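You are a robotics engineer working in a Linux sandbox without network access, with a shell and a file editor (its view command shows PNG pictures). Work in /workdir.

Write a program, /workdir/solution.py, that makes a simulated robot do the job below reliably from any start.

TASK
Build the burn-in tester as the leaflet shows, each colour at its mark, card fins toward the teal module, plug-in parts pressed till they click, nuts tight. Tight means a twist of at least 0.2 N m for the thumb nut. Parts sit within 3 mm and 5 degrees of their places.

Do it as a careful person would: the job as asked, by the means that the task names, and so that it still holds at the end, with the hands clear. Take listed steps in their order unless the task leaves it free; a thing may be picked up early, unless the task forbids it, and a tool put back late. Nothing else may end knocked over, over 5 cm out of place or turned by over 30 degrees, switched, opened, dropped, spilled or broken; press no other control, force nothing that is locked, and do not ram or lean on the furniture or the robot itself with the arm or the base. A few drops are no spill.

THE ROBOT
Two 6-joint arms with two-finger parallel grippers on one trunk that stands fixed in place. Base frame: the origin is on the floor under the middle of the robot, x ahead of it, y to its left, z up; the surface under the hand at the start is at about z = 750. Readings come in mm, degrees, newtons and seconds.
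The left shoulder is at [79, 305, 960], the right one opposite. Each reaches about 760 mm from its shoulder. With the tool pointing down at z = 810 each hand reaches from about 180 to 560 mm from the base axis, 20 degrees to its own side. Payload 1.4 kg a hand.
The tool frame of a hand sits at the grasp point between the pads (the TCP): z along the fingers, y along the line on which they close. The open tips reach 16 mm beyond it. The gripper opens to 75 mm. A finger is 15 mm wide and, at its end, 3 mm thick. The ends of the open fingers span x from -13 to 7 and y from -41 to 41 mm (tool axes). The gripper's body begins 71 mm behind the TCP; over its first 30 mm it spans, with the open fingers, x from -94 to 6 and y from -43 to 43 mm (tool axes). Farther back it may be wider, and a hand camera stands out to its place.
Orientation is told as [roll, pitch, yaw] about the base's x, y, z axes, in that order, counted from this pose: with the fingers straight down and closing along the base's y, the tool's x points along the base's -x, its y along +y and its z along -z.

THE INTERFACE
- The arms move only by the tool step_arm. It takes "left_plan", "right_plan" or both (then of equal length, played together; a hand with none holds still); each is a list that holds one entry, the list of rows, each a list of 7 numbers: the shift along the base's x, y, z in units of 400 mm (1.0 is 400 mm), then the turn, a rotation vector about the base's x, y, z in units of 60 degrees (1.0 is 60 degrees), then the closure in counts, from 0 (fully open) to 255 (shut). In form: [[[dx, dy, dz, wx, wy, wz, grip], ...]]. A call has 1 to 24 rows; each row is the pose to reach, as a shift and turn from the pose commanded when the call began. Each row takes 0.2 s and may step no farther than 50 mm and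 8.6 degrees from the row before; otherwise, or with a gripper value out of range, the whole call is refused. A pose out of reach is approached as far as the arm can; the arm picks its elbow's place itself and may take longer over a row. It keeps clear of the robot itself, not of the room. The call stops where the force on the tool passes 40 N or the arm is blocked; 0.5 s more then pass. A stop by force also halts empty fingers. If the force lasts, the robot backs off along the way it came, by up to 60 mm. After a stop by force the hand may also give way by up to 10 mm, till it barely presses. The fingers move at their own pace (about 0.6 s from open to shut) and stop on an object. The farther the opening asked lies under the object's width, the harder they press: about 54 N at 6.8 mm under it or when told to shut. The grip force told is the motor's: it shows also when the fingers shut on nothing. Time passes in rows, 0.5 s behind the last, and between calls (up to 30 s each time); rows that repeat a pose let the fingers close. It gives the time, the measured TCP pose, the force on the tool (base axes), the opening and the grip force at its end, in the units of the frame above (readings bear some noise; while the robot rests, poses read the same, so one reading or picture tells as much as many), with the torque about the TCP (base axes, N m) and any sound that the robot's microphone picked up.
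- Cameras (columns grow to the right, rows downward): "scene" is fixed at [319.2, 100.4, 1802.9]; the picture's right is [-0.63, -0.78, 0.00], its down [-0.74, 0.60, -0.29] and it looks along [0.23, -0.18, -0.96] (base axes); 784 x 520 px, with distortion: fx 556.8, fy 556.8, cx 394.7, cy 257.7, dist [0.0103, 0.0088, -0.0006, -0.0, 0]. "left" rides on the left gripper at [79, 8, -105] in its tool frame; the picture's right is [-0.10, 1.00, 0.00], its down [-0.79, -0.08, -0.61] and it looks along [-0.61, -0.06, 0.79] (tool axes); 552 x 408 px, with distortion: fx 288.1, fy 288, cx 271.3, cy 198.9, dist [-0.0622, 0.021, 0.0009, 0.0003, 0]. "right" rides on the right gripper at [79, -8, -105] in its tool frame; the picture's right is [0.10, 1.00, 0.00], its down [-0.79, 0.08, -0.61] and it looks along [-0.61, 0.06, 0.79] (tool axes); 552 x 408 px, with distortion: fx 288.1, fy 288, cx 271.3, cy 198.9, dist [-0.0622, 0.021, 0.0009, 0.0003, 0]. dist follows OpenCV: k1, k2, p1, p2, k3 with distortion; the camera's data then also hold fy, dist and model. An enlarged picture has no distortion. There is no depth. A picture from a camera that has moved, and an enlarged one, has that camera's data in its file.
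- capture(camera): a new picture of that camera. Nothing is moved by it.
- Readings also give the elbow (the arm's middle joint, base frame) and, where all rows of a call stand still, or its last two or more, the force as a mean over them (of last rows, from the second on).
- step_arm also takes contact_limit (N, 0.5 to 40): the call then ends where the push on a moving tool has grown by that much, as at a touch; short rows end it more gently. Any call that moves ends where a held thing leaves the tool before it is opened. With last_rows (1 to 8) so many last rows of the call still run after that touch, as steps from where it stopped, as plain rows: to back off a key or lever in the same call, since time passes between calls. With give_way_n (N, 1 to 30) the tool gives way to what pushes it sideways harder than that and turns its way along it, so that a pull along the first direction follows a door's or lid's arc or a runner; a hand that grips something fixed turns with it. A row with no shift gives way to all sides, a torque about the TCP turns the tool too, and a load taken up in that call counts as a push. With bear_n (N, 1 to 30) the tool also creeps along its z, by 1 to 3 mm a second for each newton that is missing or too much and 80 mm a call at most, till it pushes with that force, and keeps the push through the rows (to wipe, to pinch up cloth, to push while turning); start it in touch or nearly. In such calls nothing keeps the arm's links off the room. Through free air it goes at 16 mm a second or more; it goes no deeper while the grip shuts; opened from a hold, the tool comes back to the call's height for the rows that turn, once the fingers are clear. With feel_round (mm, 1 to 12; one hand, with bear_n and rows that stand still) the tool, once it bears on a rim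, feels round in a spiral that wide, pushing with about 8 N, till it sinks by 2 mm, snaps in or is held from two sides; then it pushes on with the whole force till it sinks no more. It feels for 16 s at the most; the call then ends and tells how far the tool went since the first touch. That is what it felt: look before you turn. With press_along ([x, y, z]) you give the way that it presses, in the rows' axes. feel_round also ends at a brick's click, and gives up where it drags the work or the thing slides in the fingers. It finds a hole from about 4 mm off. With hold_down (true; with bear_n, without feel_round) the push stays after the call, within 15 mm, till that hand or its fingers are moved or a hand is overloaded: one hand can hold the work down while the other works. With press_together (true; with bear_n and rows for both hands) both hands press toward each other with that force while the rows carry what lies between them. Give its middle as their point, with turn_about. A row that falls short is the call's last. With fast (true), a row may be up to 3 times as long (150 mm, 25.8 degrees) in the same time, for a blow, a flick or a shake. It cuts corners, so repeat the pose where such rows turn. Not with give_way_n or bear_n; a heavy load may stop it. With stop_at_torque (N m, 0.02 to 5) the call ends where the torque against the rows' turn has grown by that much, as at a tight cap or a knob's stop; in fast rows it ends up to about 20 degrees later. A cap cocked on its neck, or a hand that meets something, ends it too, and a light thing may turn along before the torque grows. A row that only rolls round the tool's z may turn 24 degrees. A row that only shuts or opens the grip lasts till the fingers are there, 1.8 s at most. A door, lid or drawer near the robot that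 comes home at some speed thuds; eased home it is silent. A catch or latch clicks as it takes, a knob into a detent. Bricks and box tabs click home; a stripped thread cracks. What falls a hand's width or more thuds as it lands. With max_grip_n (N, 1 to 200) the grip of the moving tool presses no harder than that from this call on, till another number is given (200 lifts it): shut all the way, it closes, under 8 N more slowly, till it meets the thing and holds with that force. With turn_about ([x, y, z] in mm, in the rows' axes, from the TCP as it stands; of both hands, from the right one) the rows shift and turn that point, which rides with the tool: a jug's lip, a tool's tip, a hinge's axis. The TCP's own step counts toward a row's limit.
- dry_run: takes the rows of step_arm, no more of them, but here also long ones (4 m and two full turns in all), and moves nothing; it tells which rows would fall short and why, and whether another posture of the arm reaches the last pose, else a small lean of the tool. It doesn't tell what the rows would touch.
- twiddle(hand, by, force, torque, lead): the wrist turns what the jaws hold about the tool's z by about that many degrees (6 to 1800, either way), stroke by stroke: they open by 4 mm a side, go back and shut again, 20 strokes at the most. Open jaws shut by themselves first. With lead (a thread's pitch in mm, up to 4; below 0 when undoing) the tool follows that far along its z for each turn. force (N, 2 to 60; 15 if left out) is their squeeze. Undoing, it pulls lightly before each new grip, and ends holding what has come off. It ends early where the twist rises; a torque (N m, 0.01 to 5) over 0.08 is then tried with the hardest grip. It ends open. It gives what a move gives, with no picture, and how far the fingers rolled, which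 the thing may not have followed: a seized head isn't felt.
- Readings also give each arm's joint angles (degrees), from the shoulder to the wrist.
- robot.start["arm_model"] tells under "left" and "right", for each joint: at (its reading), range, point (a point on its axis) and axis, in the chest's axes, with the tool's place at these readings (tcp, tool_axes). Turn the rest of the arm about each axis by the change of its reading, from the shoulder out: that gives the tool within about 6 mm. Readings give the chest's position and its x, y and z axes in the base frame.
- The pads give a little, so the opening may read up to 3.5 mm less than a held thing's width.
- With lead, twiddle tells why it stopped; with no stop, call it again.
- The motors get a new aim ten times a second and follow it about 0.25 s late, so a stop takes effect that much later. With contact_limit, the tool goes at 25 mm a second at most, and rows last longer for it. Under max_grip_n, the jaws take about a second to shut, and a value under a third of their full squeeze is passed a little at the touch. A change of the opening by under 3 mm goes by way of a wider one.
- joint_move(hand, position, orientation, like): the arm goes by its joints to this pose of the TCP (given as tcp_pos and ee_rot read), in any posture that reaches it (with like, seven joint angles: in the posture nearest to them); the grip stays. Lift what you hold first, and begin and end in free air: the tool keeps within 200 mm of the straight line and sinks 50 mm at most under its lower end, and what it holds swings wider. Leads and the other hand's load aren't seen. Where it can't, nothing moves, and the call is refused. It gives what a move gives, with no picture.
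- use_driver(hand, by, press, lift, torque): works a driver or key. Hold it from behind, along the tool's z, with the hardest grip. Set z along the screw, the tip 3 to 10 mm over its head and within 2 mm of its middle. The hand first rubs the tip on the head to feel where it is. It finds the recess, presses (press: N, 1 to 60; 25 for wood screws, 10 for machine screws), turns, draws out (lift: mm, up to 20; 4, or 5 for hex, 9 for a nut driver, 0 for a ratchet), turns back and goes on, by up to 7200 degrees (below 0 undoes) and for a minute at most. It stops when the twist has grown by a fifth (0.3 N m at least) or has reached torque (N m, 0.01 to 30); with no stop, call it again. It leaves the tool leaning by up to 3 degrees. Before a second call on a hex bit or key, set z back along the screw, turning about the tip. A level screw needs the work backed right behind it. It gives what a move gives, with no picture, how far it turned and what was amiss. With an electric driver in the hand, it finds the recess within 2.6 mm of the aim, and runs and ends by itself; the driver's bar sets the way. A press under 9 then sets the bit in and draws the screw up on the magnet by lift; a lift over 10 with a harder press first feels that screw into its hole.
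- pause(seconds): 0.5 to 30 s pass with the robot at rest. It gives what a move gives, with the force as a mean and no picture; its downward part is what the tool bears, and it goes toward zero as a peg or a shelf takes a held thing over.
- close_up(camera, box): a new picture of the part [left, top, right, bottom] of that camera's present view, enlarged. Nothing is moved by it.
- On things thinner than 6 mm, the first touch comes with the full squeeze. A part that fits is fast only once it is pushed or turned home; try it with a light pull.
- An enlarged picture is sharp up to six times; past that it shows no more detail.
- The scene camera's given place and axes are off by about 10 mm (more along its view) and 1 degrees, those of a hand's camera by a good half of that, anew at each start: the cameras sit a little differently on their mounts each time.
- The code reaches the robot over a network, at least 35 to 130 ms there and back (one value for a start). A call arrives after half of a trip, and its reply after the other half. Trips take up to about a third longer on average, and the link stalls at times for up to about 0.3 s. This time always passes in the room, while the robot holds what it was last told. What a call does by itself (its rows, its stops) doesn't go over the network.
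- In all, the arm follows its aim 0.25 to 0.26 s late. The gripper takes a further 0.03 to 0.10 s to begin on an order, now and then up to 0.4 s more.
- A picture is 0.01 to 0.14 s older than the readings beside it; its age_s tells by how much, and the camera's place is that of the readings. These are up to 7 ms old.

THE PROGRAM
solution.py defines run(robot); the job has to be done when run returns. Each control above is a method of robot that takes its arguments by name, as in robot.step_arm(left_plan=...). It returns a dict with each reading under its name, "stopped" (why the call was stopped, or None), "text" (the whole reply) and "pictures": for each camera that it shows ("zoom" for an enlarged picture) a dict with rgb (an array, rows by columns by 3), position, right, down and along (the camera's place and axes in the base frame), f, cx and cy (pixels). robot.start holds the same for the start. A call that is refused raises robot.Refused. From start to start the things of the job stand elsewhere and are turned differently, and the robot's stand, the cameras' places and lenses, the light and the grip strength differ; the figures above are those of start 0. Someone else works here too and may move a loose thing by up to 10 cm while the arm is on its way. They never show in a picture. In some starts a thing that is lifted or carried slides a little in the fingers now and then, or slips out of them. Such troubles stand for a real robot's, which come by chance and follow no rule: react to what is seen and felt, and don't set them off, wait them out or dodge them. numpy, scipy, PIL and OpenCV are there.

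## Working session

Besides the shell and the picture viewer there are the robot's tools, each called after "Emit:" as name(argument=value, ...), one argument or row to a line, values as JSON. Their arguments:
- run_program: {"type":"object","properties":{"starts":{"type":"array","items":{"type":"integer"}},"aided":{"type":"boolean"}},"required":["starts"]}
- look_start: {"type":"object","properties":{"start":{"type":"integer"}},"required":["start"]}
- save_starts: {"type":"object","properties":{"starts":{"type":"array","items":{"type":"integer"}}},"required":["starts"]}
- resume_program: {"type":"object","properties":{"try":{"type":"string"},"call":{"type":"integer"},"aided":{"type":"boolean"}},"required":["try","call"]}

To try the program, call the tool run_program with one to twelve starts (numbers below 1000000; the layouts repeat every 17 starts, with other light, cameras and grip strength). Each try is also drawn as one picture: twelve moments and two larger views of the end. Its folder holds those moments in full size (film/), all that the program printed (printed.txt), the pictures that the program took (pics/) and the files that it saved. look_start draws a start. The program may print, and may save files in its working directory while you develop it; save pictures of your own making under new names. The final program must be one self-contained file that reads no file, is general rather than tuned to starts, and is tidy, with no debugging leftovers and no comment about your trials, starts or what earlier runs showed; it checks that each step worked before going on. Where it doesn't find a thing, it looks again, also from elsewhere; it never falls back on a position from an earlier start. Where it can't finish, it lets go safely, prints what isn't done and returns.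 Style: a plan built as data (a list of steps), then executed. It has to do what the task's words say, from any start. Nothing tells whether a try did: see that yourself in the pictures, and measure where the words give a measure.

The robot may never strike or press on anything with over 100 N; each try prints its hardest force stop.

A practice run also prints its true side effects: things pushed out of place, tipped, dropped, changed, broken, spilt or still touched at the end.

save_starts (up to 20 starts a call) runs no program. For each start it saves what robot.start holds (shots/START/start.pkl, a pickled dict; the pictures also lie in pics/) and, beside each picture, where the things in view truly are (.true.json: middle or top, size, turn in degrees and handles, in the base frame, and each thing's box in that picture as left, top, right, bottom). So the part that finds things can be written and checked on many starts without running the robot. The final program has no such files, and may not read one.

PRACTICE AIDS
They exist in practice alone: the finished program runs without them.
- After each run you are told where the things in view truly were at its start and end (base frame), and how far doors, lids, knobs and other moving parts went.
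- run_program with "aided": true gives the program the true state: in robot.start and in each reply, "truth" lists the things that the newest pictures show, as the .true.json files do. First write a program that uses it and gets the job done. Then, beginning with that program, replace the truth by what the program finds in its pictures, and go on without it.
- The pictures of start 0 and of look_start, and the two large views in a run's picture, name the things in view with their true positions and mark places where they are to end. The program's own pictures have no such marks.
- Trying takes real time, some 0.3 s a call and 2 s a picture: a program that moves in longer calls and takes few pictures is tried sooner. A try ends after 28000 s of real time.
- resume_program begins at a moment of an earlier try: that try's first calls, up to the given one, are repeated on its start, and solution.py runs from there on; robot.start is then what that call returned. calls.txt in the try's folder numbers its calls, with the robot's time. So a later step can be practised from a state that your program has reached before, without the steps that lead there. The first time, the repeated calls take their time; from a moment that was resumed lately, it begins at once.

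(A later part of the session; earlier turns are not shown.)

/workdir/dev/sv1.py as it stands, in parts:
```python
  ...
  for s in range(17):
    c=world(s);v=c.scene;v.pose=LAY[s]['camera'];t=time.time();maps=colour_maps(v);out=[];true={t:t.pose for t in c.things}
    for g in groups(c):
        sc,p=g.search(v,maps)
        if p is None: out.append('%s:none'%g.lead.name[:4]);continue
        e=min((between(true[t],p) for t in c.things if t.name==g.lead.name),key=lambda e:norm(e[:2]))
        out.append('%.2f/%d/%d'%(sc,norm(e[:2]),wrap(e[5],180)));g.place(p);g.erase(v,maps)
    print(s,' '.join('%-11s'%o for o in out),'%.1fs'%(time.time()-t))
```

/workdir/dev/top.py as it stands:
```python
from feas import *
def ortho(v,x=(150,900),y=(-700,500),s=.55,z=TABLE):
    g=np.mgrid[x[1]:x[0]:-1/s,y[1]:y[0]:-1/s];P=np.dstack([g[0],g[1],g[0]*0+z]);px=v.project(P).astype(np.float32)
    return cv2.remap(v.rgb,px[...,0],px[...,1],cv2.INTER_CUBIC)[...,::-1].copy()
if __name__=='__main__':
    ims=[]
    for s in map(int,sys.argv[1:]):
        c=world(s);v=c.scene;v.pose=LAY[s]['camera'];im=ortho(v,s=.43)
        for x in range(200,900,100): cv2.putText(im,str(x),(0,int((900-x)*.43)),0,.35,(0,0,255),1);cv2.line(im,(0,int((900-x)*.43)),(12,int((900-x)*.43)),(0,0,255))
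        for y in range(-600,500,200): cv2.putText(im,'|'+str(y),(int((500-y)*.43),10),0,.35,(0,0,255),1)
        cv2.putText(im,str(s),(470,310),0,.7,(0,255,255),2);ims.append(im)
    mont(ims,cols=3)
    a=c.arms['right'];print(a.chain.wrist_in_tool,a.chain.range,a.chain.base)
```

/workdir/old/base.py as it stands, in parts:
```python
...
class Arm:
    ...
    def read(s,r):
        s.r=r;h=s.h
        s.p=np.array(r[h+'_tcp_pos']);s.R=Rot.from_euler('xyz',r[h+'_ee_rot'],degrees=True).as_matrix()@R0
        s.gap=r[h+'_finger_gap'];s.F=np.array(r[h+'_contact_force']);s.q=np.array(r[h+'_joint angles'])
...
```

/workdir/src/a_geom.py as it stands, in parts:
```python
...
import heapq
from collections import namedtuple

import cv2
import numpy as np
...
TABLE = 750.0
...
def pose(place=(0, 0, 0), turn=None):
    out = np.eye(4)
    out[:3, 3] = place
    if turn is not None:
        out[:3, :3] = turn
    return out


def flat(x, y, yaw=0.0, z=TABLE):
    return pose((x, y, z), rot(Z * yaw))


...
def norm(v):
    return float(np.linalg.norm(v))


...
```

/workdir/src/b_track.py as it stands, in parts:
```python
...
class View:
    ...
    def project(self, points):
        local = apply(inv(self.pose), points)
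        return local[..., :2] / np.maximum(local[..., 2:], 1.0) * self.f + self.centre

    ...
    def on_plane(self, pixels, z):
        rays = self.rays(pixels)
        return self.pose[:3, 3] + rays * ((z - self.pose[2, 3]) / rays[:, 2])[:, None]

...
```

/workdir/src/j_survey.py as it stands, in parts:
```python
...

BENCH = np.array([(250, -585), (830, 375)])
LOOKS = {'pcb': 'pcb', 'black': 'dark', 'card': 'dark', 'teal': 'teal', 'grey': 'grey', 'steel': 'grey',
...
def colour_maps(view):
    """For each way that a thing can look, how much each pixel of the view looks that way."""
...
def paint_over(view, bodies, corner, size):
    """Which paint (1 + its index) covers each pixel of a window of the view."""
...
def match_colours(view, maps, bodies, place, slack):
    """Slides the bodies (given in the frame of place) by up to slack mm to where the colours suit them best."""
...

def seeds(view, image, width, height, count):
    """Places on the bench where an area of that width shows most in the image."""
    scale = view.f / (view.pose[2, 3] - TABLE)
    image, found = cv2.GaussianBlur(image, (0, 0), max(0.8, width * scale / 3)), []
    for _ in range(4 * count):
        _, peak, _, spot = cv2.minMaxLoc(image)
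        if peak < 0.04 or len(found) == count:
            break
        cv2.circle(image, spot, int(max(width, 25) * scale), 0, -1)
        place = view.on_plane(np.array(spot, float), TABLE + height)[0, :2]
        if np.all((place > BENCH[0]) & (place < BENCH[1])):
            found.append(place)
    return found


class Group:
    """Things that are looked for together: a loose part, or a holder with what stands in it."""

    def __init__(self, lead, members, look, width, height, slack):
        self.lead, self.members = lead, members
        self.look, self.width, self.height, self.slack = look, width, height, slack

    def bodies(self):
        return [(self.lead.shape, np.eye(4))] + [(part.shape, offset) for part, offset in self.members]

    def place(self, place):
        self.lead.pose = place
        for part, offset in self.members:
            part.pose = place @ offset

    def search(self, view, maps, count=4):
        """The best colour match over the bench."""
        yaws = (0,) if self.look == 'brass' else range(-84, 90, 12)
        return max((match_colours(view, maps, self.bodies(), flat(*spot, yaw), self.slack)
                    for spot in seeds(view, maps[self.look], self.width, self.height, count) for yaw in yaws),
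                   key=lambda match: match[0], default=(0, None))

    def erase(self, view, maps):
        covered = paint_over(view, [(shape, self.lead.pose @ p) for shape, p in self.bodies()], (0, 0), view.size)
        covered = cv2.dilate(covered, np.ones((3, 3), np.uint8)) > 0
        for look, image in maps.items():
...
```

View /workdir/pics/m.png

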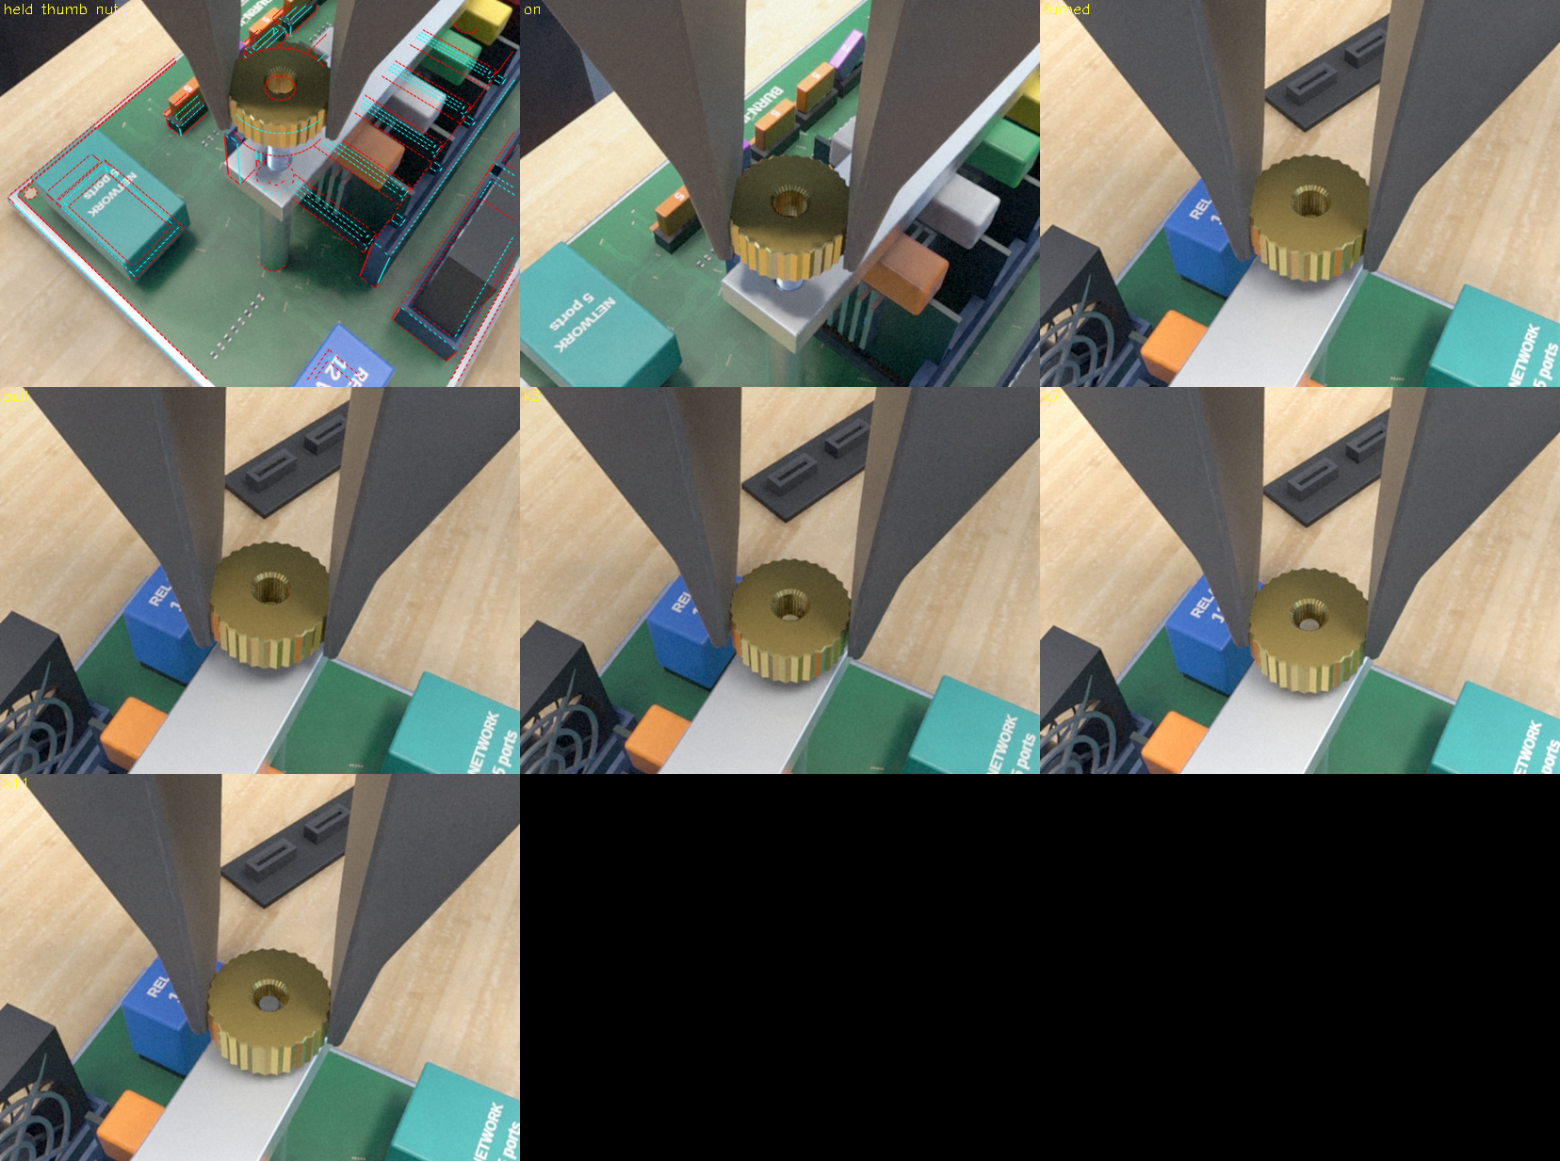

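```bash
cd /workdir
python - <<'E'
s=open('src/j_survey.py').read()
a=s.index('def seeds');
s=s[:a]+'''def seeds(view, image, width, height, count):
    """Places where an area of that width shows most in the image."""
    scale = view.f / norm(view.pose[:3, 3] - (550, -100, TABLE))
    image, found = cv2.GaussianBlur(image, (0, 0), max(0.8, width * scale / 3)), []
    for _ in range(count):
        _, peak, _, spot = cv2.minMaxLoc(image)
        if peak > 0.04:
            cv2.circle(image, spot, int(max(width, 25) * scale), 0, -1)
            found.append(view.on_plane(np.array(spot, float), TABLE + height)[0, :2])
    return found


def bench_maps(view):
    """The colour maps of a whole view, blank beyond the part of the bench where the kit can be."""
    maps = colour_maps(view)
    wood = cv2.morphologyEx((maps['wood'] > 0.6).astype(np.uint8), cv2.MORPH_OPEN, np.ones((7, 7), np.uint8))
    table, area = np.zeros((2, *wood.shape), np.uint8)
    outlines = [c for c in cv2.findContours(wood, cv2.RETR_EXTERNAL, cv2.CHAIN_APPROX_SIMPLE)[0] if cv2.contourArea(c) > 1500]
    if outlines:
        cv2.fillConvexPoly(table, cv2.convexHull(np.concatenate(outlines)), 1)
    corners = view.project([(x, y, TABLE) for x in BENCH[:, 0] for y in BENCH[:, 1]])
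    cv2.fillConvexPoly(area, cv2.convexHull(corners.astype(np.int32)), 1)
    return {look: image * (table & area) for look, image in maps.items()}


def erase(view, maps, bodies):
    """Takes things that are accounted for out of the maps."""
    covered = cv2.dilate(paint_over(view, bodies, (0, 0), view.size), np.ones((3, 3), np.uint8)) > 0
    for look, image in maps.items():
        image[covered] = 0.7 * (look == 'wood')


class Group:
    """Things that are looked for together: a loose part, or a holder with what stands in it."""

    def __init__(self, lead, members, look, width, height, slack):
        self.lead, self.members = lead, members
        self.look, self.width, self.height, self.slack = look, width, height, slack

    def bodies(self):
        return [(self.lead.shape, np.eye(4))] + [(part.shape, offset) for part, offset in self.members]

    def place(self, place):
        self.lead.pose = place
        for part, offset in self.members:
            part.pose = place @ offset

    def candidates(self, view, maps, count=5):
        """The best colour match at each of the likely spots, the best first."""
        yaws = (0,) if self.look == 'brass' else range(-84, 90, 12)
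        return sorted((max((match_colours(view, maps, self.bodies(), flat(*spot, yaw), self.slack) for yaw in yaws), key=itemgetter(0))
                       for spot in seeds(view, maps[self.look], self.width, self.height, count)), key=itemgetter(0), reverse=True)
'''
s=s.replace("BENCH = np.array([(250, -585), (830, 375)])","BENCH = np.array([(200, -600), (850, 440)])")
open('src/j_survey.py','w').write(s)
s=open('src/a_geom.py').read()
s=s.replace("from collections import namedtuple\n","from collections import namedtuple\nfrom operator import itemgetter\n")
open('src/a_geom.py','w').write(s)
s=open('dev/sv1.py').read()
s=s.replace("maps=colour_maps(v)","maps=bench_maps(v)").replace("sc,p=g.search(v,maps)","C=g.candidates(v,maps);sc,p=C[0] if C else (0,None)").replace("g.erase(v,maps)","erase(v,maps,[(S,p@o) for S,o in g.bodies()])")
open('dev/sv1.py','w').write(s)
E
cd dev; python sv1.py
```

```text
0 0.78/3/0    0.84/0/0    0.58/0/-5   0.66/5/-7   0.91/1/1    0.75/3/-4   0.72/0/-2   0.66/2/-1   0.63/1/1    0.90/0/0    0.85/1/0    2.3s
1 0.69/2/0    0.76/2/4    0.76/2/2    0.54/782/-74 0.58/661/-64 0.64/358/77 0.71/1/-2   0.62/3/-1   0.58/2/25   0.89/0/0    0.88/2/0    1.6s
2 0.76/1/0    0.79/1/5    0.76/2/-1   0.43/403/-49 0.84/2/3    0.59/235/-51 0.71/1/0    0.60/3/1    0.57/1/4    0.90/2/0    0.89/1/0    2.1s
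3 0.70/4/0    0.79/2/7    0.74/0/1    0.52/509/-3 0.79/5/5    0.56/378/87 0.68/1/0    0.72/2/-5   0.71/1/9    0.88/3/0    0.87/2/0    2.7s
4 0.71/2/0    0.75/0/4    0.81/0/0    0.47/329/-8 0.89/1/-1   0.61/288/77 0.75/1/-4   0.65/1/16   0.63/1/17   0.89/1/0    0.88/1/0    2.0s
5 0.74/4/0    0.79/0/-1   0.80/1/-1   0.51/739/-80 0.76/0/-6   0.59/375/83 0.71/1/4    0.60/2/-16  0.60/2/2    0.87/1/0    0.87/0/0    1.9s
6 0.49/24/0   0.79/0/-1   0.77/1/0    0.49/441/-2 0.55/666/68 0.77/1/-4   0.71/0/0    0.53/2/16   0.51/4/15   0.85/0/0    0.84/0/0    2.0s
7 0.71/4/0    0.76/0/5    0.68/1/-3   0.80/3/2    0.88/1/3    0.73/0/-5   0.72/1/-3   0.60/2/-7   0.58/0/2    0.88/0/0    0.83/1/0    2.0s
8 0.59/9/0    0.80/2/2    0.60/3/6    0.49/231/-2 0.59/550/15 0.66/418/-87 0.75/1/-4   0.71/1/-10  0.68/0/-4   0.92/0/0    0.89/1/0    2.5s
9 0.74/5/0    0.78/2/3    0.60/2/4    0.50/391/20 0.57/611/-83 0.79/2/-7   0.77/0/-5   0.70/2/7    0.69/2/-3   0.91/0/0    0.91/0/0    2.5s
10 0.72/3/0    0.85/1/-1   0.50/3/4    0.49/384/2  0.93/0/-1   0.63/546/88 0.70/0/0    0.61/1/3    0.60/2/-5   0.89/1/0    0.88/2/0    2.2s
11 0.70/4/0    0.80/3/4    0.75/2/-1   0.79/1/3    0.86/1/-4   0.63/3/-2   0.69/1/5    0.70/0/-3   0.70/2/11   0.88/6/0    0.86/5/0    3.0s
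12 0.70/3/0    0.73/2/-4   0.75/2/-2   0.50/648/6  0.90/1/-1   0.62/643/81 0.76/1/4    0.68/1/-4   0.67/1/3    0.90/1/0    0.89/0/0    1.9s
13 0.48/24/0   0.73/2/-4   0.58/0/-5   0.83/2/2    0.59/654/32 0.75/1/-2   0.73/2/10   0.63/2/5    0.58/1/-2   0.93/0/0    0.91/1/0    3.0s
14 0.60/10/0   0.79/0/1    0.57/0/-4   0.64/15/-7  0.88/1/-3   0.69/416/-10 0.70/1/3    0.63/0/10   0.59/2/9    0.93/0/0    0.88/2/0    2.6s
15 0.72/4/0    0.82/1/-4   0.51/3/5    0.45/409/-11 0.90/2/0    0.63/497/90 0.69/2/-1   0.56/0/14   0.53/0/1    0.87/0/0    0.82/1/0    2.2s
16 0.66/3/0    0.79/0/-4   0.67/1/-5   0.48/364/13 0.78/2/-5   0.64/458/33 0.71/1/0    0.59/1/-2   0.57/1/-5   0.90/0/0    0.89/1/0    2.0s
```

```bash
cd /workdir; ls src dev; wc -l src/*.py
```

```text
dev:
__pycache__
board.pkl
boardpar.pkl
devlog.py
feas.py
fitboard.py
fitnut.py
fitparts.py
h.py
layouts.pkl
lib.py
mont.py
show.py
st1.py
stiff.py
sv1.py
top.py
x0.py

src:
a_geom.py
b_track.py
c_models.py
d_kin.py
e_hand.py
f_arm.py
g_cell.py
h_parts.py
i_plan.py
j_survey.py
k_skills.py
  105 src/a_geom.py
  336 src/b_track.py
   92 src/c_models.py
   79 src/d_kin.py
   79 src/e_hand.py
  240 src/f_arm.py
   81 src/g_cell.py
   52 src/h_parts.py
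  113 src/i_plan.py
  126 src/j_survey.py
  185 src/k_skills.py
 1488 total
```

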